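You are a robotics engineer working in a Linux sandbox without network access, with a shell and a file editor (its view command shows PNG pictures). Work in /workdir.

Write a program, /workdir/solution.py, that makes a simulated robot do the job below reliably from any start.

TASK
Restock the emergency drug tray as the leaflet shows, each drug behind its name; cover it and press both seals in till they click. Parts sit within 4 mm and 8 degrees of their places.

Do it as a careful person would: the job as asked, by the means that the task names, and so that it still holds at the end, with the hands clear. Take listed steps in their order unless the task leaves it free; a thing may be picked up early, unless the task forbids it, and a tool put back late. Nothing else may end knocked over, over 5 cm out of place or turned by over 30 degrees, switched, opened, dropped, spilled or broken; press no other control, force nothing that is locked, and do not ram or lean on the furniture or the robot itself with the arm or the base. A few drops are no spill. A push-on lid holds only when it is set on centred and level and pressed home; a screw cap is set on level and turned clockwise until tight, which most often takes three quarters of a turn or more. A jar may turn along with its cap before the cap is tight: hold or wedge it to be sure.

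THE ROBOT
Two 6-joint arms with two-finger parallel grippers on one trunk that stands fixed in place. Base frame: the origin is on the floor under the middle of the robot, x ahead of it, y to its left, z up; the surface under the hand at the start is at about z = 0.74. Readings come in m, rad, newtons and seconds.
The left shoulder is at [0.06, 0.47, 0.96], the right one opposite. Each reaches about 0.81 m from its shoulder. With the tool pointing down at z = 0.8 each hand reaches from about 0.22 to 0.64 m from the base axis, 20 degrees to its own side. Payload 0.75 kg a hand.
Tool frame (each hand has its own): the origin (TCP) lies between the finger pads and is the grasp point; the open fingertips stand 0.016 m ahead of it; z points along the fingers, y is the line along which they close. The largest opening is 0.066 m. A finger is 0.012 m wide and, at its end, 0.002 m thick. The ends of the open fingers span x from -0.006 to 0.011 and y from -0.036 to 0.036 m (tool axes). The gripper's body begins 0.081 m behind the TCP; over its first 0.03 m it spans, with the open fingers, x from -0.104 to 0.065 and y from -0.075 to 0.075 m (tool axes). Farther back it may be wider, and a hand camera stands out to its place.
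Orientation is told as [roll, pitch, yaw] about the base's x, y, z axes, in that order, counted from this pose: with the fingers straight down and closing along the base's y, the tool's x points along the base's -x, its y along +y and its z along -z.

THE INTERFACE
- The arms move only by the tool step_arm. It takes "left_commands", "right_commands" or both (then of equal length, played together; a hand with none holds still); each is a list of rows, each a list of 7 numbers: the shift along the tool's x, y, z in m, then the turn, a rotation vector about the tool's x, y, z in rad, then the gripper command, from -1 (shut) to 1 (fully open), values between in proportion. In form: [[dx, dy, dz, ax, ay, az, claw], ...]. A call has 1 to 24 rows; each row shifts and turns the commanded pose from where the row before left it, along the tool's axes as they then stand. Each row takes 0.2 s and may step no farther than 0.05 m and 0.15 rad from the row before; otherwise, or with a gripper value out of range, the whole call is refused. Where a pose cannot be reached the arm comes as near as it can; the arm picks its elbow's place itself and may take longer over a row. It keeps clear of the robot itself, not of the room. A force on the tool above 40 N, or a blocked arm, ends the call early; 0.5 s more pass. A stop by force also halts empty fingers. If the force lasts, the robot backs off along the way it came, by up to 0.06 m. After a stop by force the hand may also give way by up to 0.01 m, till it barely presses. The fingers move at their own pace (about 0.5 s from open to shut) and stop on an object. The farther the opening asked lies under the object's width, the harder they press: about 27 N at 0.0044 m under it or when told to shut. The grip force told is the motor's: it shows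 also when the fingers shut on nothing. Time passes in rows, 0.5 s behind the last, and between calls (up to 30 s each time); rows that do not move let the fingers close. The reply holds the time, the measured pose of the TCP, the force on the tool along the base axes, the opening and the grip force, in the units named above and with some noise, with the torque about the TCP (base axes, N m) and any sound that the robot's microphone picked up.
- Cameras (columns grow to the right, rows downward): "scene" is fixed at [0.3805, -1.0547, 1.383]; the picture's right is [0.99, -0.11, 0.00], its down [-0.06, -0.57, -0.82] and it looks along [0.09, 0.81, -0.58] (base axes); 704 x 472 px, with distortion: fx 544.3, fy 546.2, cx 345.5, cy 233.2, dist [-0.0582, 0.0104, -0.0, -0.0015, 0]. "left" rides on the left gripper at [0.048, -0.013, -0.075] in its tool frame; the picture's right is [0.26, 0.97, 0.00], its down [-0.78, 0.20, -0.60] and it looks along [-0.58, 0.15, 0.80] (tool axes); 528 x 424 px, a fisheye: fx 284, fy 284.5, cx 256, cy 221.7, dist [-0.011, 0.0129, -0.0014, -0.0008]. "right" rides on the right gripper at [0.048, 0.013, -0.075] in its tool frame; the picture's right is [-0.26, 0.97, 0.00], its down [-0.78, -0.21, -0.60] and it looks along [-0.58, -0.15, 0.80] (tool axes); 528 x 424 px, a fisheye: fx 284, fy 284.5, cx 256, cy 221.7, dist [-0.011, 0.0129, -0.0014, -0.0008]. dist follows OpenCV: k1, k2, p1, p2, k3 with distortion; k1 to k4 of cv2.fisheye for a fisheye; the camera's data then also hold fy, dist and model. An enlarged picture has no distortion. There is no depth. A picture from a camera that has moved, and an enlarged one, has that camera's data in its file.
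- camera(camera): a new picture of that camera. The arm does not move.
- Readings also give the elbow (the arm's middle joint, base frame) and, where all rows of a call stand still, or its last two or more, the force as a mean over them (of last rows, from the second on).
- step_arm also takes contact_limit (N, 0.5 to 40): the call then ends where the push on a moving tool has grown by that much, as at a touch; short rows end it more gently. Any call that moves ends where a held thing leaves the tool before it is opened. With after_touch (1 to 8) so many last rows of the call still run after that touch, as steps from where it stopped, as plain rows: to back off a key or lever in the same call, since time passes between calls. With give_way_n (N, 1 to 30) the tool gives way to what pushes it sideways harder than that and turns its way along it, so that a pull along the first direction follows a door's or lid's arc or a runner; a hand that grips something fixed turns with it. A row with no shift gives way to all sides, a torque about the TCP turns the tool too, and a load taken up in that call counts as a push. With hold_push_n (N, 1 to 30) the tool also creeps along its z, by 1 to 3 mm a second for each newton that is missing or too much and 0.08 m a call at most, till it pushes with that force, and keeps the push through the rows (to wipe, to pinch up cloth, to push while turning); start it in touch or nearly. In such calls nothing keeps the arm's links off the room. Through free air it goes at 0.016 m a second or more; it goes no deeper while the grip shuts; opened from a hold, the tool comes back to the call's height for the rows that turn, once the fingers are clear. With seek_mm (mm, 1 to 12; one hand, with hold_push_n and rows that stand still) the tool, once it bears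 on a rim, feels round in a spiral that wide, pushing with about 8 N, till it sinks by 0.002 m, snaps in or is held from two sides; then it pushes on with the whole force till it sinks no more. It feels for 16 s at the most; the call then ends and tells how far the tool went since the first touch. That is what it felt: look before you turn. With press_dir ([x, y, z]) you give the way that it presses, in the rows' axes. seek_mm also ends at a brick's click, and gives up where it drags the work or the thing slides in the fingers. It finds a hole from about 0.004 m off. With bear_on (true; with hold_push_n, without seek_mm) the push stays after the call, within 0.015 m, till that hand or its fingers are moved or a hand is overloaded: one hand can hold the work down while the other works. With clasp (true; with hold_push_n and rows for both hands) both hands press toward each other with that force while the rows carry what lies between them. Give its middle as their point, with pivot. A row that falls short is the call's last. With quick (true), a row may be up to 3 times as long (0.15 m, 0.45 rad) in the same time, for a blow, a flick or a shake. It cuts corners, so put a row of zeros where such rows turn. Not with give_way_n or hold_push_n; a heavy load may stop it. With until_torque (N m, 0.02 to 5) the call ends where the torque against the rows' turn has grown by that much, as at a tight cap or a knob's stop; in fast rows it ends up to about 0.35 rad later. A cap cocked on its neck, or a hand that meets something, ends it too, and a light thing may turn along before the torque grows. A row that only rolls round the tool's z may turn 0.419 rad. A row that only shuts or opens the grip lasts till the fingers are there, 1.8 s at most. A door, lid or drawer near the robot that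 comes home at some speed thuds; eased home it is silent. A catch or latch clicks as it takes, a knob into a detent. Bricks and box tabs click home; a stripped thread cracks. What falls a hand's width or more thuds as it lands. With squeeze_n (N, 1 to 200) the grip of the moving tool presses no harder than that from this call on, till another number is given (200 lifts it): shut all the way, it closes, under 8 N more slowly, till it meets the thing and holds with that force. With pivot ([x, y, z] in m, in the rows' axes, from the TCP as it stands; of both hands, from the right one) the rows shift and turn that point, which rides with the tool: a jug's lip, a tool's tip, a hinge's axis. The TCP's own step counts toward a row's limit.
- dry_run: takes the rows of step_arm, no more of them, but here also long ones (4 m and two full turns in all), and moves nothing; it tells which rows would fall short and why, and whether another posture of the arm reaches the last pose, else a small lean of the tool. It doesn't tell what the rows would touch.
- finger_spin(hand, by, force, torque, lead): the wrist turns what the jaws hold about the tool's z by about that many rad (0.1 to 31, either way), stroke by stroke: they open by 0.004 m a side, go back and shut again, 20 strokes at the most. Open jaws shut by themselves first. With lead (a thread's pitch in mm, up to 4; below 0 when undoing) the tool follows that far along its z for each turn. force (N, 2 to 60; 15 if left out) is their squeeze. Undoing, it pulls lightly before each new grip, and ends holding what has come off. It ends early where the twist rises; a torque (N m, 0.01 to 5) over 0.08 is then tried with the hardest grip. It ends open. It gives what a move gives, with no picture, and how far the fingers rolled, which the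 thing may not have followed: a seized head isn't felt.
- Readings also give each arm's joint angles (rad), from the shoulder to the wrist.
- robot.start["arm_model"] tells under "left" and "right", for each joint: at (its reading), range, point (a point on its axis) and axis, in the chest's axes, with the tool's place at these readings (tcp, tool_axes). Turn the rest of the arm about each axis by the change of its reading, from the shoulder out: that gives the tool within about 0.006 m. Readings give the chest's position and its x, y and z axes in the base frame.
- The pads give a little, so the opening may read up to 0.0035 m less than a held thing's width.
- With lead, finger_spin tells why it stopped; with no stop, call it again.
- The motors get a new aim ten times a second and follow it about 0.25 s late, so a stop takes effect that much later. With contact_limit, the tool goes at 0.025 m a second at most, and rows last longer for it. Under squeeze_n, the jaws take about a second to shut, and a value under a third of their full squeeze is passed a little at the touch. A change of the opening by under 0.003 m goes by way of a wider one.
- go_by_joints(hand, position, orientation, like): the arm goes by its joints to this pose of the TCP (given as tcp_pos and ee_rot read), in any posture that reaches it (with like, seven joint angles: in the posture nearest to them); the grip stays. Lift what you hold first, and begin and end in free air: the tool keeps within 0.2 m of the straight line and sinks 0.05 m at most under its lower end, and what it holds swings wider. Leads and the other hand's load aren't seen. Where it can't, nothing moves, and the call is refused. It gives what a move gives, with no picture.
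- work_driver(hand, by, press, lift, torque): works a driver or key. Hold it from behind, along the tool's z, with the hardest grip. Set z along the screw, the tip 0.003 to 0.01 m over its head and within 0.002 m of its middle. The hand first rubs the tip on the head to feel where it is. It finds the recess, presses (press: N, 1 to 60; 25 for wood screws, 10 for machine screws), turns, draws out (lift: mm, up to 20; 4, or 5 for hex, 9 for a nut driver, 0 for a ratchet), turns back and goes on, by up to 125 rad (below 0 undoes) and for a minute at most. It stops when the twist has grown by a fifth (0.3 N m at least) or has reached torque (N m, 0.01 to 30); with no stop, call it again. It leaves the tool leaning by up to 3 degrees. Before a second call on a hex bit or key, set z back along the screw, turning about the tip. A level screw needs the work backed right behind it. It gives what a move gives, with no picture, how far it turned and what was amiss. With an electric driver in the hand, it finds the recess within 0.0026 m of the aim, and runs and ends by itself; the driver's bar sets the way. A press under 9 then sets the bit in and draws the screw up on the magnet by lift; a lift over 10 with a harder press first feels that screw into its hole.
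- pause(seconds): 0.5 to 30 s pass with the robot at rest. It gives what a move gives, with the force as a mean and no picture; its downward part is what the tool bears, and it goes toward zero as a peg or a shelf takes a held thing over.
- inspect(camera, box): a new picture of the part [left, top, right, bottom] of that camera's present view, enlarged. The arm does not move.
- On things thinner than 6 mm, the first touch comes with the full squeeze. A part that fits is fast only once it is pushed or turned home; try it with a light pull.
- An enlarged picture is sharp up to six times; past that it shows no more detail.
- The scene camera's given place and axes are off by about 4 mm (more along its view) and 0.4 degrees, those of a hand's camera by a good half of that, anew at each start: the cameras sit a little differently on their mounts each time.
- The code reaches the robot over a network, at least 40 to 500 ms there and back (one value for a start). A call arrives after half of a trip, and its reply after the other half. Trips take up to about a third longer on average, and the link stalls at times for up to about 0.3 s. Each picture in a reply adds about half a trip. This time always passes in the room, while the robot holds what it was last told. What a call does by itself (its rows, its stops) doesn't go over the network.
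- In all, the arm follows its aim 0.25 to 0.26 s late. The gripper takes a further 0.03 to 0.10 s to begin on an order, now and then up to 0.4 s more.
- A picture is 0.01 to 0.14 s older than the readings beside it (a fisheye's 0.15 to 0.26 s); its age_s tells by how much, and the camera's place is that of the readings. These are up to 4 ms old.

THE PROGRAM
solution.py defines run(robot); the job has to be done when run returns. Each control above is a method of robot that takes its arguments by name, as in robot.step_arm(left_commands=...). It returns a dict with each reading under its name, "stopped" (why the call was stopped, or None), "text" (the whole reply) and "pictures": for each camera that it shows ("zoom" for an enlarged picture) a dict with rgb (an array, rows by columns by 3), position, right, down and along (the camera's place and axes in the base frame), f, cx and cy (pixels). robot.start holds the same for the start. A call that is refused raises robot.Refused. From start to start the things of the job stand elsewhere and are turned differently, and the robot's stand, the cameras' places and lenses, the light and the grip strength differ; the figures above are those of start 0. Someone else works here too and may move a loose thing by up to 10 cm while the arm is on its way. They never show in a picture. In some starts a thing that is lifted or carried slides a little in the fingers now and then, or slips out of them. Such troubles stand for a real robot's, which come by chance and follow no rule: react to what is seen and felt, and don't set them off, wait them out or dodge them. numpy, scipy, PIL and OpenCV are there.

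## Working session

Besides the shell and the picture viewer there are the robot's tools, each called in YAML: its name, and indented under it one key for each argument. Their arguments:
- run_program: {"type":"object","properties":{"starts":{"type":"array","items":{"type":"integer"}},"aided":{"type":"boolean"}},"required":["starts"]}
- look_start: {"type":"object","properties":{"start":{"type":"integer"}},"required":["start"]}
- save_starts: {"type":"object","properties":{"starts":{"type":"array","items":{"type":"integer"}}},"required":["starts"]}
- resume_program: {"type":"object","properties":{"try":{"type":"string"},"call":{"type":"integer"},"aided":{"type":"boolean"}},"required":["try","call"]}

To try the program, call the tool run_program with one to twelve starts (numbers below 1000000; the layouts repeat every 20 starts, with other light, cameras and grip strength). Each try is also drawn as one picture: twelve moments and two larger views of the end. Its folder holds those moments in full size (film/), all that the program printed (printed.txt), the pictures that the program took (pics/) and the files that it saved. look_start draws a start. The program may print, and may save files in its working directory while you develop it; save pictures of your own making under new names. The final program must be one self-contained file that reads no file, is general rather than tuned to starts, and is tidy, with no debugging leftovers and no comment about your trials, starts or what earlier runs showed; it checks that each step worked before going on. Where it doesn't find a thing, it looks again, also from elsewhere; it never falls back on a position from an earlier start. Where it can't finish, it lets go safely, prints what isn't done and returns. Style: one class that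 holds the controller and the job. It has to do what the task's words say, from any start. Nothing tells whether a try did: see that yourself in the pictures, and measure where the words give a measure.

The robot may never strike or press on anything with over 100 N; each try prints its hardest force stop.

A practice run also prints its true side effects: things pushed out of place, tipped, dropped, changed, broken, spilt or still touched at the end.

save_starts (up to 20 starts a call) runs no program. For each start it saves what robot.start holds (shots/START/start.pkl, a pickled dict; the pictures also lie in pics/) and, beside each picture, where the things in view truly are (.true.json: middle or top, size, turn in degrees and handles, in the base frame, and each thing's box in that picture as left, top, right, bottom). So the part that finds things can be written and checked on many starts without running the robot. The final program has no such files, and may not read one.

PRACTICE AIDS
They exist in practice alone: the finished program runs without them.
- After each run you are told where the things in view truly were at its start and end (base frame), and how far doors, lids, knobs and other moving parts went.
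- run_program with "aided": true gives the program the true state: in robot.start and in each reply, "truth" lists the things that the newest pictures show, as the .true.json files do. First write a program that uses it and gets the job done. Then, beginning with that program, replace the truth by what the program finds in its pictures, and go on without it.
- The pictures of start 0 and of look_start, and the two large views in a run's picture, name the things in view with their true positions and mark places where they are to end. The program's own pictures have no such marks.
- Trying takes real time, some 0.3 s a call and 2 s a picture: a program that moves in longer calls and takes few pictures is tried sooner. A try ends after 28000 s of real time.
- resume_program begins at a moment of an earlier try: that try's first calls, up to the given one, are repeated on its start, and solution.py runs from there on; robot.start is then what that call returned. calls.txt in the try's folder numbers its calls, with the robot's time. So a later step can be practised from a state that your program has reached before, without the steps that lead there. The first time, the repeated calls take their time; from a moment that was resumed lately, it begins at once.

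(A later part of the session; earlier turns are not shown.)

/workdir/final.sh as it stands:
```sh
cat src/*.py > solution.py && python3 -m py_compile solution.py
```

View /workdir/w/a.png

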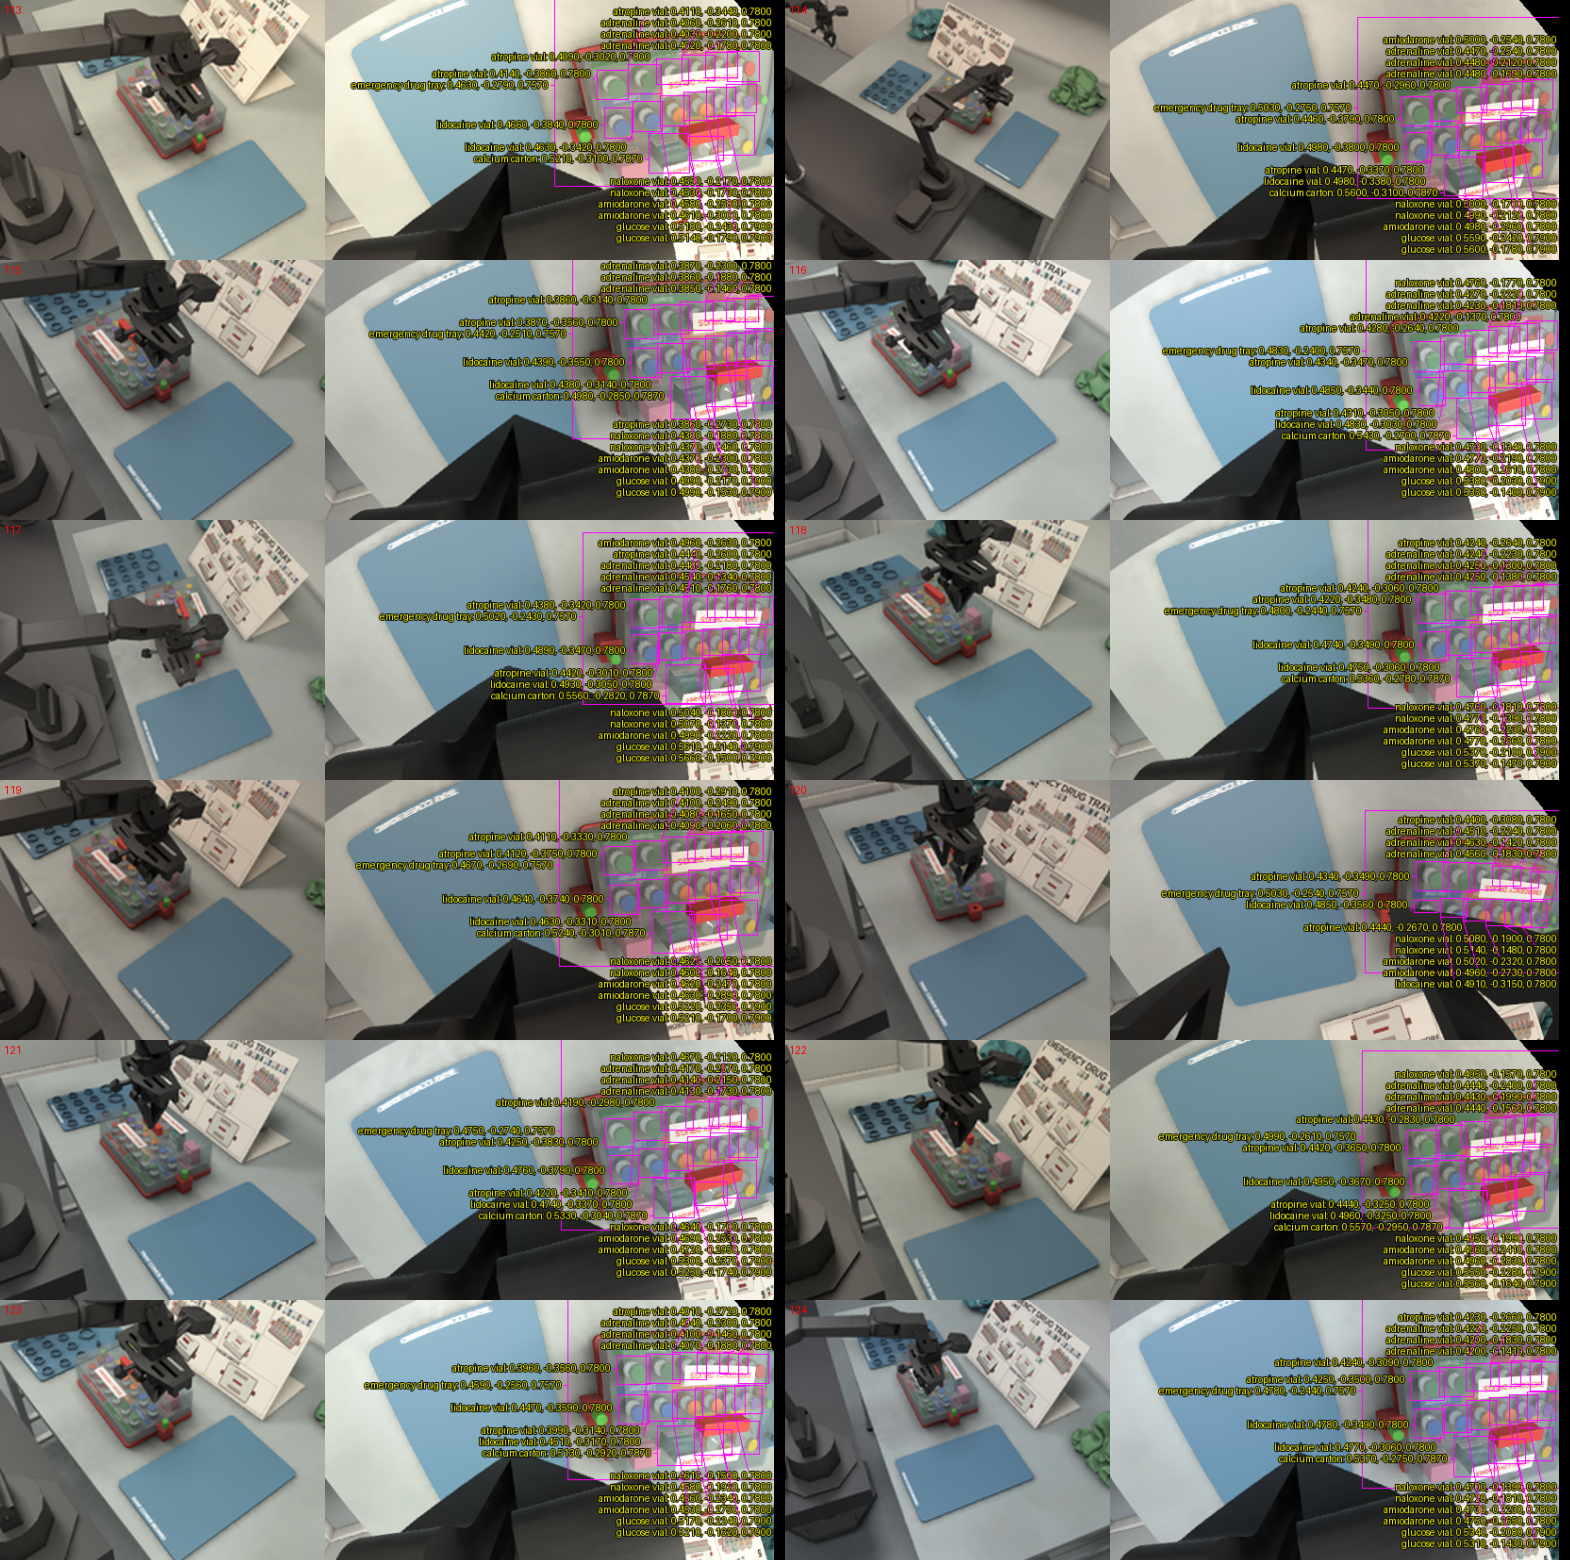

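```bash
cd /workdir; sed -n 545,680p runs/050_start120/calls.txt | cut -c1-150; cat mk.sh; cat w/res.py | head -60
```

```text
545 867.8 s step_arm
546 869.6 s step_arm
547 871.4 s step_arm
548 872.7 s step_arm
549 874.7 s step_arm
550 875.9 s step_arm
551 876.0 s inspect
552 877.7 s step_arm
553 880.0 s step_arm
554 880.1 s inspect
555 882.0 s step_arm
556 883.8 s step_arm
557 885.4 s step_arm
558 886.9 s step_arm
559 888.7 s step_arm
560 889.7 s step_arm
561 890.7 s step_arm
562 893.1 s step_arm
563 893.3 s inspect
564 895.2 s step_arm
565 895.3 s inspect
566 897.6 s step_arm
567 897.7 s inspect
568 900.4 s step_arm
569 901.7 s step_arm
570 901.8 s inspect
571 903.9 s step_arm
572 904.0 s inspect
573 906.1 s step_arm
574 909.3 s step_arm
575 909.4 s inspect
576 911.5 s step_arm
577 911.6 s inspect
578 913.7 s step_arm
579 913.8 s inspect
580 915.7 s step_arm
581 915.8 s inspect
582 918.5 s step_arm
583 918.6 s inspect
584 921.1 s step_arm
585 921.2 s inspect
586 924.7 s step_arm
587 924.8 s inspect
588 929.3 s step_arm
589 929.4 s inspect
590 933.4 s step_arm
591 936.7 s step_arm
592 937.9 s step_arm
593 938.0 s inspect
594 939.9 s step_arm
595 941.7 s step_arm
596 943.5 s step_arm
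597 944.7 s step_arm
598 946.5 s step_arm
599 948.4 s step_arm
600 949.7 s step_arm
601 951.7 s step_arm
602 953.9 s step_arm
603 954.0 s inspect
604 955.2 s step_arm
605 957.4 s step_arm
606 959.6 s step_arm
607 959.7 s inspect
608 961.6 s step_arm
609 963.5 s step_arm
610 965.4 s step_arm
611 967.2 s step_arm
612 969.0 s step_arm
613 970.6 s step_arm
614 971.8 s step_arm
615 973.7 s step_arm
616 974.7 s step_arm
617 977.1 s step_arm
618 977.2 s inspect
619 979.1 s step_arm
620 979.2 s inspect
621 981.5 s step_arm
622 981.7 s inspect
623 984.4 s step_arm
624 984.5 s inspect
625 986.5 s step_arm
626 986.7 s inspect
627 988.7 s step_arm
628 992.0 s step_arm
629 992.1 s inspect
630 994.2 s step_arm
631 994.3 s inspect
632 996.4 s step_arm
633 996.5 s inspect
634 998.4 s step_arm
635 998.5 s inspect
636 1001.2 s step_arm
637 1001.3 s inspect
638 1003.8 s step_arm
639 1003.9 s inspect
640 1007.4 s step_arm
641 1007.5 s inspect
642 1011.8 s step_arm
643 1011.9 s inspect
644 1015.7 s step_arm
645 1019.0 s step_arm
646 1019.1 s inspect
647 1020.8 s step_arm
648 1022.6 s step_arm
649 1024.4 s step_arm
650 1025.6 s step_arm
651 1027.5 s step_arm
652 1029.4 s step_arm
653 1030.7 s step_arm
654 1032.5 s step_arm
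655 1034.8 s step_arm
656 1034.9 s inspect
657 1037.7 s step_arm
658 1037.8 s inspect
659 1039.8 s step_arm
660 1041.7 s step_arm
661 1042.9 s step_arm
662 1043.8 s step_arm
663 1044.8 s step_arm
664 1046.6 s step_arm
665 1049.9 s step_arm
666 1053.5 s step_arm
667 1053.6 s inspect
668 1055.4 s step_arm
669 1057.2 s step_arm
670 1059.0 s step_arm
671 1060.2 s step_arm
672 1061.6 s step_arm
673 1063.2 s step_arm
674 1065.2 s step_arm
675 1065.3 s inspect
676 1069.0 s step_arm
677 1072.1 s step_arm
678 1072.2 s inspect
679 1082.3 s step_arm
680 1082.4 s inspect
cat src/[1-9]*.py w/dev.py w/${1:-exp}.py > solution.py && python3 -m py_compile solution.py
# usage: python3 w/res.py RUN CALL SCRIPT : solution.py that resumes with the controller's state of that call
import sys,pickle,base64,glob,zlib
run,call,script=sys.argv[1],int(sys.argv[2]),sys.argv[3]
log=pickle.load(open(f'runs/{run}/log.pkl','rb'))
st=[l for l in log if l['call']<=call and 'snap' in l][-1]
print('state of call',st['call'])
blob=base64.b64encode(zlib.compress(pickle.dumps(dict(snap=st['snap'],start=pickle.load(open(f'runs/{run}/start.pkl','rb')))))).decode()
open('solution.py','w').write(''.join(open(f).read() for f in sorted(glob.glob('src/[1-9]*.py')))+open('w/dev.py').read()+f'\nBLOB="{blob}"\n'+open(f'w/{script}.py').read())
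```

```bash
cd /workdir; ls w | tr '\n' ' '; echo; cat w/dev*.py | head -220; cat w/t35.py
```

```text
a.png a7.py a8.py a9.py an1.py an2.py an3.py an4.py an5.py an6.py as.sh b.png b2.py base.py bias.py body.py c.png c1.py c2.py c3.py c4.py c5.py c6.py c7.py c8.py c9.py cont.py ctl_v2.py dev.py drop.py drop2.py e1.py e30.py e31.py e32.py e33.py ed.py end032_hand.png end032_scene.png ends.py exp.py exp2.py exp3.py exp4.py exp5.py exp6.py final_031.py final_032.py final_039.py final_050.py full.py gl.py ins.py keep_019.py kin.py lagfit.py lg.py lib.py ly.py ly2.py ly3.py m1.py m2.py m3.py m4.py m5.py m6.py m7.py m8.py m9.py mont.py o0.txt o1.txt off.py old_ctl.py plan.py probe.py probe2.py probe3.py probe4.py rect.py res.py scenes0.png scenes12.png scenes16.png scenes4.png scenes8.png sd.py seq.py squeeze.py squeeze2.py squeeze3.py squeeze4.py squeeze5.py src_019 src_025 src_029 src_032 sum.sh t1.py t10.py t11.py t12.py t13.py t14.py t15.py t2.py t3.py t30.py t31.py t33.py t34.py t35.py t4.py t5.py t6.py t7.py t8.py t9.py tmp.py tr.py vis.py 


import pickle, time, functools, traceback, sys
DEV0 = sys._getframe().f_lineno
np.set_printoptions(linewidth=220, suppress=True, precision=2)
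_fit = fit
FITS = []
def fit(view, outline_of, start, spread, reaches=(8, 4, 3), about=None, screens=()):
    f = _fit(view, outline_of, start, spread, reaches, about, screens); FITS.append(f); return f
def mm(p): return (np.asarray(p)*1e3).round(1)
def tw(a, b): e = untwist(inv(a) @ b); return f"{mm(e[:3])} {(e[3:]/DEG).round(1)}"
class Dev(Restocker):
    n = 0; calls = 0; truth = None; log = []; T0 = time.time()
    out = open('out.txt', 'w')
    def say(self, *a): print(f"[{self.calls:3d} t{self.state['t']:.0f} v{self.n}]", *a, flush=True, file=self.out)
    def view_of(self, hand, picture):
        v = super().view_of(hand, picture); self.n += 1; self.calls += picture is not hand.lens
        p = dict(picture); p['rgb'] = cv2.imencode('.png', np.asarray(p['rgb']))[1]
        pickle.dump(dict(picture=p, pose=v.pose, gain=hand.gain, side=hand.side, tool=v.tool, angles=v.angles, state={k: x for k, x in self.state.items() if k not in ('pictures', 'truth')}, model=hand.model, mount=hand.mount, hold=hand.hold if hand.load else None, load=hand.load and hand.load.name,
                         opening=self.state[hand.side + '_opening'], truth=Dev.truth, tray=self.tray, cover=self.cover, stocked=dict(self.stocked), loose=[(q.name, q.pose) for q in self.loose]), open(f'v{self.n:03d}.pkl', 'wb'))
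        return v
    def take(self, reply):
        r = super().take(reply); self.calls += reply is not self.robot.start
        self.log.append(dict({k: v for k, v in reply.items() if k not in ('pictures', 'truth')}, call=self.calls,
            **{s: dict(q=h.angles.copy(), cmd=h.command.copy(), tool=self.tool(h), lag=h.lag.copy(), lead=h.lead.copy()) for s, h in self.hands.items()}))
        self.log[-1]['snap'] = self.snap()
        extra = [l for l in reply.get('text', '').split('\n') if l and not l.startswith(('t:', 'left_', 'right_', 'chest', 'left joints allow', 'right joints allow'))]
        if reply.get('stopped') or extra: self.say('NOTE', reply.get('stopped'), extra)
        return r
    def snap(self):
        def hand(h):
            o = {k: v for k, v in vars(h).items() if k not in ('chain', 'lens', 'load')}
            o['load'] = h.load and {k: v for k, v in vars(h.load).items() if k != 'outline_of'}
            return o
        return pickle.dumps(dict({k: v for k, v in vars(self).items() if k not in ('robot', 'state', 'hands', 'left', 'right', 'relay')}, hands={s: hand(h) for s, h in self.hands.items()}))
    def succeeds(self, step, *a):
        try: step(*a); return True
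        except (RuntimeError, ValueError, self.robot.Refused) as trouble: self.report(trouble); return False
    def report(self, trouble):
        print('Trouble:', trouble)
        self.say('TROUBLE', trouble, '|', ' '.join(f.name for f in traceback.extract_tb(trouble.__traceback__) if f.lineno < DEV0)); self.scene(f'tr{self.calls}', [.47, -.15, .76], 150)
        pickle.dump(self.log, open('log.pkl', 'wb'))
    def sits(self, view, name, pose, screens):
        r = super().sits(view, name, pose, screens); f = FITS[-1]; self.sit.append((f'{name[:2]}{f.count}/{f.share:.2f}/{np.linalg.norm(carry(f.pose, SHAPES[name].height*UP)-carry(pose, SHAPES[name].height*UP))*1e3:.1f}' + '!' * (not r)) if f.count else '-'); return r
    def check_tray(self):
        self.sit = []; super().check_tray(); self.say('check', len(self.stocked), 'views', len(self.sit)//16); self.say('  sits', *self.sit)
    def check_seal(self, hand, end):
        try: r = super().check_seal(hand, end)
        finally: self.say('seal', end, hand.side, FITS[-1].count, round(FITS[-1].share, 2), mm(carry(inv(self.tray), FITS[-1].pose[:3, 3])))
        return r
    def swing(self, hand, goal):
        q = hand.angles; super().swing(hand, goal); self.say('swing', hand.side, q, hand.angles)
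    def cover_sits(self):
        r = super().cover_sits(); self.say('cover sits', r, mm(carry(inv(self.tray), FITS[-1].pose[:3, 3]))); return r
    def done(self):
        pickle.dump(self.log, open('log.pkl', 'wb')); self.say('real', round(time.time()-self.T0), 'cpu', round(time.process_time()))
    def solve_models(self, sights):
        r = super().solve_models(sights); self.say('sight', sights[-1].hand.side, FITS[-1].count, round(FITS[-1].share, 2), 'res', round(r, 1)); return r
    def calibrate(self):
        super().calibrate()
        for h in self.hands.values(): self.say(h.side, h.model[:6]/DEG, mm(h.model[6:9]), h.model[9:12]/DEG, mm(h.model[12:15]), h.model[15:]/DEG, 'seat', tw(np.eye(4), h.given_mount @ inv(h.mount)))
        self.say('tray', mm(self.tray[:3, 3]), round(yaw_of(self.tray)/DEG, 1))
    def survey(self):
        super().survey(); self.say('survey', ' '.join(f"{p.name[:4]}{(p.pose[:3,3]*1e3).round().astype(int).tolist()}" for p in self.loose))
        for p in self.loose:
            if p.astray: self.say('ASTRAY', p.name, mm(middle_of(p)), 'lean', round(lean_of(p.pose)/DEG), 'head', round(np.arctan2(p.pose[1, 2], p.pose[0, 2])/DEG), 'worth', round(p.worth))
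        if any(map(self.missing, SHAPES)): self.say('MISSING', list(filter(self.missing, SHAPES)))
    def look_again(self, hand, part):
        b = part.pose; r = super().look_again(hand, part)
        if r is not part: self.say('  ASTRAY look', r.name, r.astray, mm(middle_of(r)), 'lean', round(lean_of(r.pose)/DEG), 'head', round(np.arctan2(r.pose[1, 2], r.pose[0, 2])/DEG), 'worth', round(getattr(r, 'worth', 0)), tw(b, r.pose))
        return r
    def set_down(self, hand, goals):
        a = hand.load.astray; super().set_down(hand, goals)
        if a: t = self.tool(hand); self.say('  ASTRAY set down', mm(self.loose[-1].pose[:3, 3]), 'lean', round(lean_of(self.loose[-1].pose)/DEG), 'tilt', round(np.sign(-t[2, 0])*np.arccos(-t[2, 2]), 2), 'head', round(heading_of(t), 2))
    def home_in(self, hand, goal, point, *a):
        c = len(self.log)
        try: super().home_in(hand, goal, point, *a)
        finally: self.say('  home', *[mm(carry(l[hand.side]['tool'], point) - carry(goal, point)) for l in self.log[c:]])
    def glide(self, hand, goal, *a, **k):
        r = super().glide(hand, goal, *a, **k); p = carry(hand.hold, hand.load.foot*UP) if hand.load else PAD
        self.say('  glide', mm(carry(self.tool(hand), p) - carry(goal, p)), 'F', self.state[hand.side+'_contact_force']); return r
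    def match_load(self, hand, view):
        h = hand.hold; n = len(FITS)
        try: super().match_load(hand, view)
        finally: f = max(FITS[n:], key=lambda f: f.count); self.say('  load', len(FITS)-n, f.count, round(f.share, 2), tw(h, hand.hold))
    def match_tray(self, view, start, spread, reaches):
        r = super().match_tray(view, start, spread, reaches); f = FITS[-1]
        if spread is not LOOSELY: self.say('  tray', f.count, round(f.share, 2), tw(start, f.pose))
        return r
    def seize(self, hand, load, pose, width):
        t = self.tool(hand); super().seize(hand, load, pose, width)
        self.say('seize' + ' ASTRAY' * bool(load.astray), hand.side, load.name, mm(pose[:3, 3]), 'tilt', round(np.sign(-t[2, 0])*np.arccos(-t[2, 2]), 2), 'head', round(heading_of(t), 2), 'gap', mm(self.gap(hand)), 'moved', mm((self.tool(hand)-t)[:3, 3]))
    def insert(self, hand, goal, *a):
        r = super().insert(hand, goal, *a); self.say('inserted', hand.load.name, 'head', round(heading_of(self.tool(hand)), 2)); return r
    def bear_down(self, hand, force):
        t = self.tool(hand); r = super().bear_down(hand, force); self.say('  bear', force, 'moved', mm((self.tool(hand)-t)[:3, 3]), 'at', mm(carry(inv(self.tray) @ self.tool(hand), [.006, 0, TIP])), 'F', self.state[hand.side+'_contact_force']); return r
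    def match_cover(self, view, starts, spread):
        r = super().match_cover(view, starts, spread); f = FITS[-1]; self.say('  cover', f.count, round(f.share, 2), mm(f.pose[:3, 3]), (Rotation.from_matrix(f.pose[:3,:3]).as_euler('xyz')/DEG).round(1)); return r
    def scene(self, name, X, half):
        v = make_view(self.robot.start['pictures']['scene'], 1, self.given_pose(self.robot.start['pictures']['scene'])); p = project(v, np.array(X))
        r = self.robot.inspect(camera='scene', box=[int(x) for x in (*(p-half), *(p+half))])['pictures']['zoom']; self.calls += 1; pickle.dump(r, open(name+'.pkl', 'wb'))
def begin(robot):
    real = robot
    class Spy:
        start = real.start
        def __getattr__(s, k):
            f = getattr(real, k)
            if k not in ('camera', 'inspect'): return f
            def g(**a):
                r = f(**a); Dev.truth = r.get('truth'); return r
            return g
    robot = Spy()
    if 'BLOB' not in globals():
        st = dict(robot.start); st.pop('truth', None); pickle.dump(st, open('start.pkl', 'wb'))
        return Dev(robot)
    import base64, zlib
    S = pickle.loads(zlib.decompress(base64.b64decode(BLOB))); now = robot.start
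    class Rb:
        start = S['start']
        def __getattr__(s, k): return getattr(robot, k)
    pickle.dump(S['start'], open('start.pkl', 'wb'))
    d = Dev(Rb()); snap = pickle.loads(S['snap'])
    for s, h in snap.pop('hands').items():
        vars(d.hands[s]).update(h)
        if h['load']: d.hands[s].load = Record(**h['load'], outline_of=cover_outline if h['load']['name'] == 'cover' else outline_for(h['load']['name'], True))
    vars(d).update(snap); d.calls -= 1; d.take(dict(now)); return d
import sys,pickle; sys.path.insert(0,'.')
from solution import *
np.set_printoptions(linewidth=200,suppress=True,precision=2)
class Rb: start=pickle.load(open('shots/120/start.pkl','rb'))
d=Restocker(Rb()); d.tray=yawed(-98*DEG,[.503,-.254,FOAM]); d.covered=True; d.cover=d.tray@COVER_SEAT; d.ceiling=FOAM+105*MM
goals=d.on_tray(d.spun(shift(-LUG,0,SEAL_SEAT+8*MM),0)); print(goals[0][1][:3,3])
for x in (.5,.568):
  part=Record(name='seal',pose=yawed(0,[x,-.023,.7712]),astray=False); d.loose=[part]
  for h in (d.left,d.right):
    for cost,first,hold in sorted(d.grasps(h,part,14*MM,0),key=lambda g:-g[2][2,2]*-1):
        if not np.isfinite(cost): continue
        pts,sol=gripper_points(15.7*MM+7*MM),d.obstacles(goals[0][1],part)
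        ok=[]
        for _,g in goals:
            t=g@inv(hold); e=d.effort(h,t,pts,sol)
            if np.isfinite(e): ok.append(f"h{heading_of(t)/DEG:.0f}:e{e:.2f},r{np.linalg.norm(carry(t,WRIST)-h.chain.points[1])*1e3:.0f},b{posture(h.chain,t)[4]:.2f},m{gaps(carry(t,pts),sol).min()*1e3:.1f}")
        t=part.pose@inv(hold)
        print(x,h.side,f"tilt {np.pi-lean_of(t):.2f} pick {cost:.2f}",*ok)
```

```bash
cd /workdir; cat w/full.py; sh mk.sh full
```

```text
def run(robot):
    d = begin(robot)
    try: d.run()
    except Exception: traceback.print_exc(file=d.out)
    finally: d.done()
```

run_program:
  starts: [120,100,80,60]

```text
start 120: the program ran to its end; ended at 830 s after 518 calls; force stops 0; side effects: none; picture: runs/052_start120/film.png
truly, at the start (base frame, m): emergency drug tray middle [0.503, -0.254, 0.757], turned -98.0 degrees; adrenaline vial middle [0.383, -0.026, 0.772], turned -115.0 degrees; adrenaline vial middle [0.328, 0.028, 0.772], turned -78.0 degrees; adrenaline vial middle [0.438, 0.082, 0.772], turned -91.0 degrees; atropine vial middle [0.383, 0.136, 0.772], turned -104.0 degrees; atropine vial middle [0.438, -0.026, 0.772], turned -67.0 degrees; atropine vial middle [0.328, 0.136, 0.772], turned -80.0 degrees; naloxone vial middle [0.383, 0.082, 0.772], turned -93.0 degrees; naloxone vial middle [0.438, 0.028, 0.772], turned -106.0 degrees; amiodarone vial middle [0.328, -0.026, 0.772], turned -69.0 degrees; amiodarone vial middle [0.438, 0.136, 0.772], turned -82.0 degrees; lidocaine vial middle [0.328, 0.082, 0.772], turned -95.0 degrees; lidocaine vial middle [0.383, 0.028, 0.772], turned -108.0 degrees; glucose vial middle [0.503, 0.127, 0.782], turned -98.0 degrees; calcium carton middle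 [0.573, 0.125, 0.779], turned -85.0 degrees; glucose vial middle [0.503, 0.052, 0.782], turned -78.0 degrees
truly, at the end (base frame, m): emergency drug tray middle [0.503, -0.254, 0.757], turned -98.0 degrees; adrenaline vial middle [0.457, -0.183, 0.78], turned -103.0 degrees; adrenaline vial middle [0.462, -0.143, 0.78], turned -86.0 degrees; adrenaline vial middle [0.45, -0.225, 0.78], turned -79.0 degrees; atropine vial middle [0.434, -0.35, 0.78], turned -102.0 degrees; atropine vial middle [0.444, -0.268, 0.78], turned -64.0 degrees; atropine vial middle [0.44, -0.308, 0.78], turned -80.0 degrees; naloxone vial middle [0.508, -0.191, 0.78], turned -101.0 degrees; naloxone vial middle [0.513, -0.15, 0.78], turned -124.0 degrees; amiodarone vial middle [0.502, -0.232, 0.78], turned -77.0 degrees; amiodarone vial middle [0.496, -0.273, 0.78], turned -80.0 degrees; lidocaine vial middle [0.492, -0.316, 0.78], turned -102.0 degrees; lidocaine vial middle [0.485, -0.356, 0.78], turned -105.0 degrees; glucose vial middle [0.565, -0.228, 0.79], turned -105.0 degrees; calcium carton middle [0.554, -0.294, 0.787], turned -98.0 degrees; glucose vial middle [0.573, -0.165, 0.79], turned -95.0 degrees
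The tray is stocked, covered and sealed.

start 100: the program ran to its end; ended at 968 s after 605 calls; force stops 0; side effects: none; picture: runs/052_start100/film.png
truly, at the start (base frame, m): emergency drug tray middle [0.503, -0.254, 0.757], turned -98.0 degrees; adrenaline vial middle [0.383, -0.026, 0.772], turned -115.0 degrees; adrenaline vial middle [0.328, 0.028, 0.772], turned -78.0 degrees; adrenaline vial middle [0.438, 0.082, 0.772], turned -91.0 degrees; atropine vial middle [0.383, 0.136, 0.772], turned -104.0 degrees; atropine vial middle [0.438, -0.026, 0.772], turned -67.0 degrees; atropine vial middle [0.328, 0.136, 0.772], turned -80.0 degrees; naloxone vial middle [0.383, 0.082, 0.772], turned -93.0 degrees; naloxone vial middle [0.438, 0.028, 0.772], turned -106.0 degrees; amiodarone vial middle [0.328, -0.026, 0.772], turned -69.0 degrees; amiodarone vial middle [0.438, 0.136, 0.772], turned -82.0 degrees; lidocaine vial middle [0.328, 0.082, 0.772], turned -95.0 degrees; lidocaine vial middle [0.383, 0.028, 0.772], turned -108.0 degrees; glucose vial middle [0.503, 0.127, 0.782], turned -98.0 degrees; calcium carton middle [0.573, 0.125, 0.779], turned -85.0 degrees; glucose vial middle [0.503, 0.052, 0.782], turned -78.0 degrees
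truly, at the end (base frame, m): emergency drug tray middle [0.503, -0.254, 0.757], turned -98.0 degrees; adrenaline vial middle [0.462, -0.141, 0.78], turned -123.0 degrees; adrenaline vial middle [0.456, -0.183, 0.78], turned -76.0 degrees; adrenaline vial middle [0.45, -0.225, 0.78], turned -78.0 degrees; atropine vial middle [0.433, -0.349, 0.78], turned -102.0 degrees; atropine vial middle [0.445, -0.266, 0.78], turned -64.0 degrees; atropine vial middle [0.439, -0.308, 0.78], turned -77.0 degrees; naloxone vial middle [0.507, -0.19, 0.78], turned -127.0 degrees; naloxone vial middle [0.513, -0.149, 0.78], turned -122.0 degrees; amiodarone vial middle [0.502, -0.232, 0.78], turned -77.0 degrees; amiodarone vial middle [0.496, -0.273, 0.78], turned -80.0 degrees; lidocaine vial middle [0.491, -0.315, 0.78], turned -96.0 degrees; lidocaine vial middle [0.485, -0.356, 0.78], turned -105.0 degrees; glucose vial middle [0.574, -0.166, 0.79], turned -109.0 degrees; calcium carton middle [0.555, -0.294, 0.787], turned -98.0 degrees; glucose vial middle [0.564, -0.227, 0.79], turned -154.0 degrees
Trouble: the glucose slipped out of the fingers
The tray is stocked, covered and sealed.

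start 80: the program ran to its end; ended at 849 s after 547 calls; force stops 0; side effects: none; picture: runs/052_start80/film.png
truly, at the start (base frame, m): emergency drug tray middle [0.504, -0.254, 0.757], turned -98.0 degrees; adrenaline vial middle [0.383, -0.026, 0.772], turned -115.0 degrees; adrenaline vial middle [0.328, 0.028, 0.772], turned -78.0 degrees; adrenaline vial middle [0.438, 0.082, 0.772], turned -91.0 degrees; atropine vial middle [0.383, 0.136, 0.772], turned -104.0 degrees; atropine vial middle [0.438, -0.026, 0.772], turned -67.0 degrees; atropine vial middle [0.328, 0.136, 0.772], turned -80.0 degrees; naloxone vial middle [0.383, 0.082, 0.772], turned -93.0 degrees; naloxone vial middle [0.438, 0.028, 0.772], turned -106.0 degrees; amiodarone vial middle [0.328, -0.026, 0.772], turned -69.0 degrees; amiodarone vial middle [0.438, 0.136, 0.772], turned -82.0 degrees; lidocaine vial middle [0.328, 0.082, 0.772], turned -95.0 degrees; lidocaine vial middle [0.383, 0.028, 0.772], turned -108.0 degrees; glucose vial middle [0.503, 0.127, 0.782], turned -98.0 degrees; calcium carton middle [0.573, 0.125, 0.779], turned -85.0 degrees; glucose vial middle [0.503, 0.052, 0.782], turned -78.0 degrees
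truly, at the end (base frame, m): emergency drug tray middle [0.503, -0.254, 0.757], turned -98.0 degrees; adrenaline vial middle [0.456, -0.183, 0.78], turned -103.0 degrees; adrenaline vial middle [0.461, -0.142, 0.78], turned -86.0 degrees; adrenaline vial middle [0.45, -0.226, 0.78], turned -80.0 degrees; atropine vial middle [0.434, -0.349, 0.78], turned -102.0 degrees; atropine vial middle [0.444, -0.267, 0.78], turned -62.0 degrees; atropine vial middle [0.44, -0.308, 0.78], turned -78.0 degrees; naloxone vial middle [0.507, -0.19, 0.78], turned -130.0 degrees; naloxone vial middle [0.513, -0.149, 0.78], turned -114.0 degrees; amiodarone vial middle [0.502, -0.232, 0.78], turned -77.0 degrees; amiodarone vial middle [0.496, -0.273, 0.78], turned -81.0 degrees; lidocaine vial middle [0.49, -0.315, 0.78], turned -103.0 degrees; lidocaine vial middle [0.484, -0.357, 0.78], turned -104.0 degrees; glucose vial middle [0.564, -0.226, 0.79], turned -106.0 degrees; calcium carton middle [0.555, -0.294, 0.787], turned -98.0 degrees; glucose vial middle [0.572, -0.164, 0.79], turned -95.0 degrees
The tray is stocked, covered and sealed.

start 60: the program ran to its end; ended at 1029 s after 517 calls; force stops 0; side effects: none; picture: runs/052_start60/film.png
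truly, at the start (base frame, m): emergency drug tray middle [0.503, -0.254, 0.757], turned -98.0 degrees; adrenaline vial middle [0.383, -0.026, 0.772], turned -115.0 degrees; adrenaline vial middle [0.328, 0.028, 0.772], turned -78.0 degrees; adrenaline vial middle [0.438, 0.082, 0.772], turned -91.0 degrees; atropine vial middle [0.383, 0.136, 0.772], turned -104.0 degrees; atropine vial middle [0.438, -0.026, 0.772], turned -67.0 degrees; atropine vial middle [0.328, 0.136, 0.772], turned -80.0 degrees; naloxone vial middle [0.383, 0.082, 0.772], turned -93.0 degrees; naloxone vial middle [0.438, 0.028, 0.772], turned -106.0 degrees; amiodarone vial middle [0.328, -0.026, 0.772], turned -69.0 degrees; amiodarone vial middle [0.438, 0.136, 0.772], turned -82.0 degrees; lidocaine vial middle [0.328, 0.082, 0.772], turned -95.0 degrees; lidocaine vial middle [0.383, 0.028, 0.772], turned -108.0 degrees; glucose vial middle [0.503, 0.127, 0.782], turned -98.0 degrees; calcium carton middle [0.573, 0.125, 0.779], turned -85.0 degrees; glucose vial middle [0.503, 0.052, 0.782], turned -78.0 degrees
truly, at the end (base frame, m): emergency drug tray middle [0.503, -0.254, 0.757], turned -98.0 degrees; adrenaline vial middle [0.456, -0.183, 0.78], turned -102.0 degrees; adrenaline vial middle [0.462, -0.143, 0.78], turned -85.0 degrees; adrenaline vial middle [0.451, -0.224, 0.78], turned -78.0 degrees; atropine vial middle [0.433, -0.349, 0.78], turned -101.0 degrees; atropine vial middle [0.444, -0.267, 0.78], turned -64.0 degrees; atropine vial middle [0.439, -0.308, 0.78], turned -78.0 degrees; naloxone vial middle [0.508, -0.19, 0.78], turned -100.0 degrees; naloxone vial middle [0.513, -0.148, 0.78], turned -123.0 degrees; amiodarone vial middle [0.501, -0.232,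 0.78], turned -66.0 degrees; amiodarone vial middle [0.496, -0.273, 0.78], turned -79.0 degrees; lidocaine vial middle [0.491, -0.315, 0.78], turned -101.0 degrees; lidocaine vial middle [0.485, -0.357, 0.78], turned -115.0 degrees; glucose vial middle [0.563, -0.228, 0.79], turned -106.0 degrees; calcium carton middle [0.555, -0.294, 0.787], turned -98.0 degrees; glucose vial middle [0.573, -0.165, 0.79], turned -96.0 degrees
The tray is stocked, covered and sealed.
```

```bash
cd /workdir; sh final.sh; ls runs | tail -6; for s in 120 100 80 60; do echo == $s; awk '/cover sits/{f=1} f' runs/052_start$s/out.txt | cut -c1-190 | head -42; done
```

```text
050_start123
050_start124
052_start100
052_start120
052_start60
052_start80
== 120
[447 t712 v74] cover sits True [-0.2 -0.6 59.7]
[450 t716 v75] survey seal[565, -26, 767] seal[497, -27, 767]
[454 t724 v76]   home [ 0.4 -0.7  2. ]
[455 t725 v76]   glide [-0.3 -2.6  2.7] F [-5.1, 6.4, 4.3]
[456 t727 v76] seize left seal [495.5 -24.7 770.2] tilt 0.82 head -0.36 gap 15.3 moved [1.2 0.1 0.1]
[461 t734 v77]   load 1 67 0.96 [-0.   1.3 -2. ] [-0.6  1.4 -0. ]
[461 t734 v77]   tray 158 0.66 [ 2.3  0.8 -2.2] [0.8 0.6 0. ]
[463 t738 v78]   load 1 65 0.96 [ 0.2  0.4 -0.2] [-0.6  0.5 -0. ]
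[463 t738 v78]   tray 72 1.0 [-1.5 -0.1  1.6] [-0.3 -0.5 -0. ]
[468 t747 v78]   home [3.  0.4 2.2] [-0.1  1.1 -0.7] [-0.7  1.3 -1. ] [ 1.6 -1.1  1.5] [ 0.1 -0.1 -0.9]
[469 t748 v78]   glide [ 0.4 -0.5  1.4] F [-5.6, 5.9, 4.1]
[469 t748 v78] inserted seal head -1.01
[470 t749 v78]   glide [ 1.2 -1.2  4.1] F [-3.1, 4.0, 2.8]
[475 t759 v79]   tray 70 1.0 [-0.8 -0.  -0.4] [-0.1  0.2  0.2]
[475 t759 v79] seal -1 right 49 0.84 [-152.2   -0.3    5.9]
[478 t764 v79]   home [3.5 0.4 4.5] [ 0.5 -1.   0.6]
[479 t765 v79]   glide [ 0.  -0.3  0.3] F [1.7, 0.1, 2.3]
[480 t766 v79] NOTE None ['heard: snap']
[480 t766 v79]   bear 12 moved [-0.8 -0.8 -5.1] at [-153.7   -0.6   26.5] F [3.2, 1.4, 15.3]
[483 t770 v80]   tray 56 1.0 [-0.1  0.  -0.1] [-0.1  0.1 -0. ]
[483 t770 v80] seal -1 right 47 0.81 [-151.8    0.1    5.4]
[489 t781 v81]   home [-0.2  1.9  2.4] [0.4 2.  2.2] [ 1.3 -0.7 -1. ]
[490 t782 v81]   glide [-0.5 -1.5 -1.3] F [-2.6, -2.6, 2.8]
[491 t784 v81] seize right seal [563.5 -24.9 770.6] tilt 0.52 head 0.52 gap 15.1 moved [ 0.2  1.3 -0.3]
[496 t793 v82]   load 1 54 0.98 [-0.2  0.3 -0.7] [-0.5 -0.2 -0. ]
[496 t793 v82]   tray 180 0.57 [ 0.3 -0.1  0.3] [ 0.  -0.1 -0.3]
[498 t796 v83]   load 1 54 0.98 [ 0.1 -0.3  0.2] [0.4 0.1 0. ]
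[498 t796 v83]   tray 147 0.92 [ 0.2  0.1 -0. ] [0.  0.1 0.1]
[502 t803 v83]   home [-1.8  1.4 -0.4] [-1.6  1.  -1.4] [0.8 1.2 0.1] [ 0.5 -0.7  0.7]
[503 t804 v83]   glide [-0.1  0.9  0.9] F [1.2, -0.7, 3.0]
[503 t804 v83] inserted seal head 1.43
[504 t805 v83]   glide [-0.2  0.6  0.3] F [1.8, -0.5, 2.6]
[509 t815 v84]   tray 104 0.88 [-0.2  0.  -0.2] [-0.1 -0.2 -0.1]
[509 t815 v84] seal 1 right 48 0.91 [151.8  -0.5   7.2]
[512 t820 v84]   home [1.2 0.6 0.9] [-0.1  0.2  0.3]
[513 t822 v84]   glide [0.2 1.3 0.3] F [2.3, 0.1, 1.9]
[514 t823 v84] NOTE None ['heard: snap']
[514 t823 v84]   bear 12 moved [-1.1 -0.2 -4.6] at [150.   -1.1  26.7] F [0.9, -0.9, 13.9]
[517 t826 v85]   tray 103 0.87 [ 0.  -0.1  0.5] [ 0. -0. -0.]
[517 t826 v85] seal 1 right 51 0.88 [152.6  -0.4   6.3]
[518 t830 v85] real 1193 cpu 39
== 100
[530 t853 v96] cover sits True [-0.2 -0.3 60.4]
[533 t857 v97] survey seal[567, -23, 767] seal[498, -23, 767]
[538 t866 v98]   home [ 1.4  4.4 -3.7] [ 0.5 -0.5  0.9]
[539 t867 v98]   glide [ 0.3 -1.3 -0.2] F [-5.1, 8.1, 3.5]
[540 t869 v98] seize left seal [495.9 -21.7 769.9] tilt 0.82 head -0.35 gap 15.2 moved [ 1.2 -0.7  0.7]
[545 t876 v99]   load 1 66 1.0 [ 0.2  1.2 -0.5] [ 0.7  0.1 -0. ]
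[545 t876 v99]   tray 171 0.65 [ 2.3  0.5 -1.1] [0.3 0.4 0. ]
[547 t878 v100]   load 1 64 0.97 [ 0.1  0.7 -0.3] [-0.9 -0.1 -0. ]
[547 t878 v100]   tray 84 1.0 [-1.8 -0.4  0.6] [-0.2 -0.4 -0.1]
[552 t887 v100]   home [ 2.6  1.9 -1.3] [ 0.8  0.3 -0.6] [ 0.3 -1.5  2.6] [-0.3  1.6  0.2] [ 0.9 -0.4  0.6]
[553 t889 v100]   glide [0.2 0.  0.7] F [-10.2, 10.6, 3.7]
[553 t889 v100] inserted seal head -1.01
[554 t889 v100]   glide [ 0.7 -0.8  1.7] F [-5.0, 6.4, 3.8]
[559 t899 v101]   tray 77 0.97 [-0.7 -1.3 -0.1] [0.2 0.1 0.3]
[559 t899 v101] seal -1 right 48 0.83 [-151.9    0.1    6.2]
[563 t906 v101]   home [ 5.8 -2.5  6.9] [ 1.1 -1.2  0.4] [ 1.1 -0.   1.2]
[564 t907 v101]   glide [1.3 0.9 1.1] F [1.1, -0.8, 2.2]
[565 t909 v101] NOTE None ['heard: snap']
[565 t909 v101]   bear 12 moved [-1.3 -1.  -5.8] at [-154.7    0.    26.6] F [-0.5, -0.3, 14.2]
[568 t912 v102]   tray 56 0.97 [-0.6  0.8  2.8] [0.2 0.1 0.1]
[568 t912 v102] seal -1 right 47 0.81 [-152.4    0.3    8.1]
[573 t921 v103]   home [1.6 3.1 5. ] [-0.1  0.  -0. ]
[574 t922 v103]   glide [ 0.3  0.9 -0.2] F [2.0, 0.6, 1.7]
[575 t924 v103] seize right seal [560.2 -19.9 770.7] tilt 0.53 head 0.52 gap 14.9 moved [-0.3 -0.1 -1.2]
[580 t933 v104]   load 1 59 1.0 [-0.4  0.8 -1.3] [-2.2 -1.2 -0. ]
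[580 t933 v104]   tray 172 0.53 [1.9 1.2 0.3] [ 0.1  0.1 -0.3]
[582 t936 v105]   load 1 51 1.0 [ 0.1 -0.2  0.2] [0.1 0.1 0. ]
[582 t936 v105]   tray 141 0.93 [-0.5  0.2 -0. ] [-0.   0.1  0.1]
[585 t942 v105]   home [-2.1  2.9 -3.4] [-1.5  0.5 -2.6] [-0.6 -0.2 -1.1]
[586 t943 v105]   glide [-0.6  0.8 -0. ] F [-1.3, 0.7, 3.9]
[586 t943 v105] inserted seal head 1.44
[587 t944 v105]   glide [-0.3  0.9 -0.5] F [0.1, -0.9, 2.8]
[592 t953 v106]   tray 95 0.79 [-1.3  0.5  0.5] [-0.1  0.2 -0.2]
[592 t953 v106] seal 1 right 54 0.95 [152.1  -0.1   5.4]
[595 t958 v106]   home [ 1.8 -0.9 -1.4] [ 0.7 -0.9  0. ]
[596 t960 v106]   glide [1.2 0.1 0.8] F [0.7, 0.2, 3.2]
[597 t961 v106] NOTE None ['heard: snap']
[597 t961 v106]   bear 12 moved [-2.6 -0.2 -5.6] at [151.4  -1.5  26.2] F [0.2, -0.7, 12.9]
[600 t964 v107]   tray 89 0.8 [0.3 0.2 0.7] [-0.1  0.1 -0. ]
[600 t964 v107] seal 1 right 51 0.88 [152.6  -0.4   5.5]
[601 t968 v107] real 1430 cpu 76
== 80
[446 t690 v74] cover sits True [ 0.3  0.8 59.6]
[449 t695 v75] survey seal[566, -26, 767] seal[497, -26, 767]
[454 t703 v76]   home [0.8 1.2 0.8] [-0.  -0.5 -0.7]
[455 t704 v76]   glide [ 0.9 -1.4  0.7] F [-2.8, 6.5, 3.3]
[456 t706 v76] seize left seal [494.4 -23.6 770.3] tilt 0.83 head -0.35 gap 15.1 moved [-0.5 -0.  -0.5]
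[461 t713 v77]   load 1 65 0.96 [-0.   0.6 -1.1] [-0.3 -0.1 -0. ]
[461 t713 v77]   tray 163 0.66 [-0.7 -1.2 -0.1] [-0.  -0.1 -0.1]
[463 t716 v78]   load 1 64 0.94 [ 0.1  0.  -0.1] [-0.1  0.2 -0. ]
[463 t716 v78]   tray 138 0.88 [0.4 0.  0.2] [ 0.  -0.  -0.1]
[468 t725 v78]   home [ 1.   1.1 -0.1] [ 0.4 -0.9 -0.3] [ 1.5 -2.8  4.8] [-0.7  1.2 -2.1] [-0.4  0.   0.5]
[469 t726 v78]   glide [ 0.2 -0.8  4.2] F [-9.4, 9.1, 4.0]
[472 t729 v79]   load 1 60 0.91 [-0.   0.2 -0. ] [ 1.  -0.6  0. ]
[472 t729 v79]   tray 184 0.61 [0.5 0.9 0.5] [ 0.  -0.1  0.1]
[474 t733 v80]   load 1 63 0.95 [-0.2 -0.6  0.3] [ 0.1 -0.3 -0. ]
[474 t733 v80]   tray 85 1.0 [-0.5 -0.8 -0.7] [ 0.1  0.  -0. ]
[479 t742 v80]   home [ 0.2 -1.4 -0.3] [0.2 0.9 1.5] [-0.2  0.9  0.7] [ 0.7 -0.9  1.3] [-0.8  0.6 -0.2]
[480 t743 v80]   glide [ 0.7 -0.5  4.1] F [-8.4, 9.2, 3.3]
[483 t746 v81]   load 1 64 0.97 [ 0.2  0.6 -0.4] [ 0.2  0.2 -0. ]
[483 t746 v81]   tray 146 0.58 [ 1.8  0.5 -2.1] [0.6 0.4 0.1]
[485 t749 v82]   load 1 59 0.89 [-0.1 -0.7  0.3] [-0.  -0.1  0. ]
[485 t749 v82]   tray 89 1.0 [-1.2 -0.3  1.6] [-0.2 -0.5 -0.1]
[490 t758 v82]   home [1.8 0.  3.7] [-1.3  1.1 -0.2] [-0.  -1.1  0.2] [ 0.9 -0.4  1. ] [-1.   0.2 -1. ]
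[491 t759 v82]   glide [ 1.4 -3.   9.7] F [-10.4, 10.3, 6.9]
[494 t762 v83]   load 1 64 0.94 [-0.1  0.1 -0.2] [-2.1  1.2 -0. ]
[494 t762 v83]   tray 163 0.63 [-1.2 -0.1  0.4] [-0.1 -0.2 -0. ]
[496 t766 v84]   load 1 61 0.9 [-0.1 -0.5  0.2] [0.3 0.2 0. ]
[496 t766 v84]   tray 125 0.84 [ 0.4 -0.3 -0.3] [ 0.  0. -0.]
[499 t771 v84]   home [1.1 1.7 0.8] [ 0.1 -1.2  0.2] [-0.3 -0.8  0.2]
[500 t772 v84]   glide [-0.1 -1.3  2. ] F [-7.2, 6.7, 3.9]
[500 t772 v84] inserted seal head -1.18
[501 t773 v84]   glide [ 0.1 -0.3  1.2] F [-10.3, 10.1, 3.1]
[506 t783 v85]   tray 86 1.0 [ 0.1  2.  -0.2] [-0.1  0.1  0.4]
[506 t783 v85] seal -1 right 47 0.82 [-151.6   -0.     5.9]
[509 t788 v85]   home [ 2.9 -2.  -0.5] [ 0.7 -0.2  0.6]
[510 t789 v85]   glide [0.7 0.1 1.5] F [0.1, -0.6, 2.9]
[511 t791 v85] NOTE None ['heard: snap']
[511 t791 v85]   bear 12 moved [-2.3 -1.2 -7.3] at [-153.4   -1.5   25.6] F [-6.0, -4.3, 13.6]
[514 t794 v86]   tray 98 1.0 [0.1 0.3 0.8] [-0.   0.2 -0. ]
[514 t794 v86] seal -1 right 48 0.84 [-151.9   -0.1    5.9]
[521 t807 v87]   home [ 0.9 -2.8 -2.8] [ 1.4 -1.  -0.4] [1.1 1.3 2.6] [0.9 0.2 1.5]
[522 t808 v87]   glide [ 0.1 -0.1  0.4] F [0.1, -0.9, 2.9]
[523 t810 v87] seize right seal [562.2 -25.7 770.6] tilt 0.53 head 0.53 gap 15.1 moved [ 0.7 -0.1 -0.8]
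== 60
[446 t882 v74] cover sits True [-1.1 -0.  60.1]
[449 t888 v75] survey seal[565, -21, 767] seal[496, -22, 767]
[454 t900 v76]   home [ -1.9   1.8 -11. ] [-0.   1.1 -1.6]
[455 t902 v76]   glide [-0.1  0.7 -1.1] F [-9.3, 6.2, 4.7]
[456 t904 v76] seize left seal [562.4 -20.4 769.5] tilt 0.83 head -1.22 gap 15.4 moved [ 1.  -0.6  0.4]
[461 t912 v77]   load 1 65 0.98 [-0.2  0.1  0.2] [ 0.1 -0.4 -0. ]
[461 t912 v77]   tray 198 0.79 [-0.4  0.  -0.1] [-0.1  0.  -0.1]
[463 t916 v78]   load 1 46 0.81 [ 0.5  0.2 -0.2] [ 0.2 -0.   0. ]
[463 t916 v78]   tray 72 1.0 [-0.3 -0.1  0.4] [0.1 0.  0. ]
[467 t926 v78]   home [ 1.5 -0.2 -2.7] [ 1.1  1.8 -1.7] [ 1.   1.1 -0.4] [ 0.7  0.3 -0.4]
[468 t928 v78]   glide [ 0.2  0.1 -0. ] F [-7.7, 6.5, 3.3]
[468 t928 v78] inserted seal head -1.01
[469 t929 v78]   glide [ 0.  -0.3  0.2] F [-6.7, 6.1, 2.9]
[475 t942 v79]   tray 86 1.0 [-0.2  0.5 -0.4] [0.1 0.1 0.3]
[475 t942 v79] seal -1 right 41 0.72 [-152.     0.     5.5]
[479 t951 v79]   home [ 1.4 -2.3 -0.8] [1.5 0.6 1.7] [ 0.6 -0.8 -1.4]
[480 t952 v79]   glide [-0.1 -0.8  0.3] F [-0.6, -0.5, 1.6]
[481 t954 v79] NOTE None ['heard: snap']
[481 t954 v79]   bear 12 moved [-0.8 -0.4 -5.2] at [-153.6   -0.7   26.4] F [5.0, 2.9, 15.9]
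[484 t958 v80]   tray 84 1.0 [ 0.4 -0.5  0.2] [ 0.   0.1 -0.1]
[484 t958 v80] seal -1 right 41 0.72 [-152.1   -0.     4.7]
[491 t975 v81]   home [ 0.6  1.9 -0.8] [1.7 0.2 0.9] [-1.6 -1.9 -1. ] [-0.5 -0.1 -0.6]
[492 t976 v81]   glide [0.1 1.7 2. ] F [1.0, 0.7, 2.3]
[493 t979 v81] seize right seal [492.9 -19.3 771.3] tilt 0.38 head 0.52 gap 15.4 moved [-0.5 -1.9 -3.6]
[498 t989 v82]   load 1 54 1.0 [-0.2  0.4 -1.6] [-0.7 -0.4 -0. ]
[498 t989 v82]   tray 167 0.6 [0.6 0.2 0.2] [ 0.  -0.  -0.2]
[500 t993 v83]   load 1 53 0.98 [ 0. -0. -0.] [-0.1 -0.1 -0. ]
[500 t993 v83]   tray 137 0.83 [-0.3  0.3  0.2] [0.  0.2 0.1]
[502 t998 v83]   home [-1.  -1.   0.5] [0.5 0.7 0.3]
[503 t1000 v83]   glide [ 0.8  1.3 -0.9] F [1.3, -0.8, 3.2]
[503 t1000 v83] inserted seal head 1.44
[504 t1001 v83]   glide [-0.2  1.7 -0.5] F [0.8, -0.3, 2.8]
[509 t1012 v84]   tray 97 0.82 [ 0.1  0.4 -0.1] [-0.1 -0.  -0.1]
[509 t1012 v84] seal 1 right 52 0.9 [151.9  -0.1   6.4]
[511 t1017 v84]   home [ 0.4 -1.1  0.7]
[512 t1018 v84]   glide [ 0.2 -0.1 -0.7] F [1.2, -0.2, 1.9]
[513 t1020 v84] NOTE None ['heard: snap']
[513 t1020 v84]   bear 12 moved [-1.9 -0.1 -4.2] at [151.4  -1.6  26.1] F [1.8, -1.4, 14.3]
[516 t1024 v85]   tray 95 0.81 [ 0.1 -0.   0.3] [-0.1  0.1 -0. ]
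[516 t1024 v85] seal 1 right 55 0.96 [152.7  -0.3   5.9]
[517 t1029 v85] real 1405 cpu 38
```

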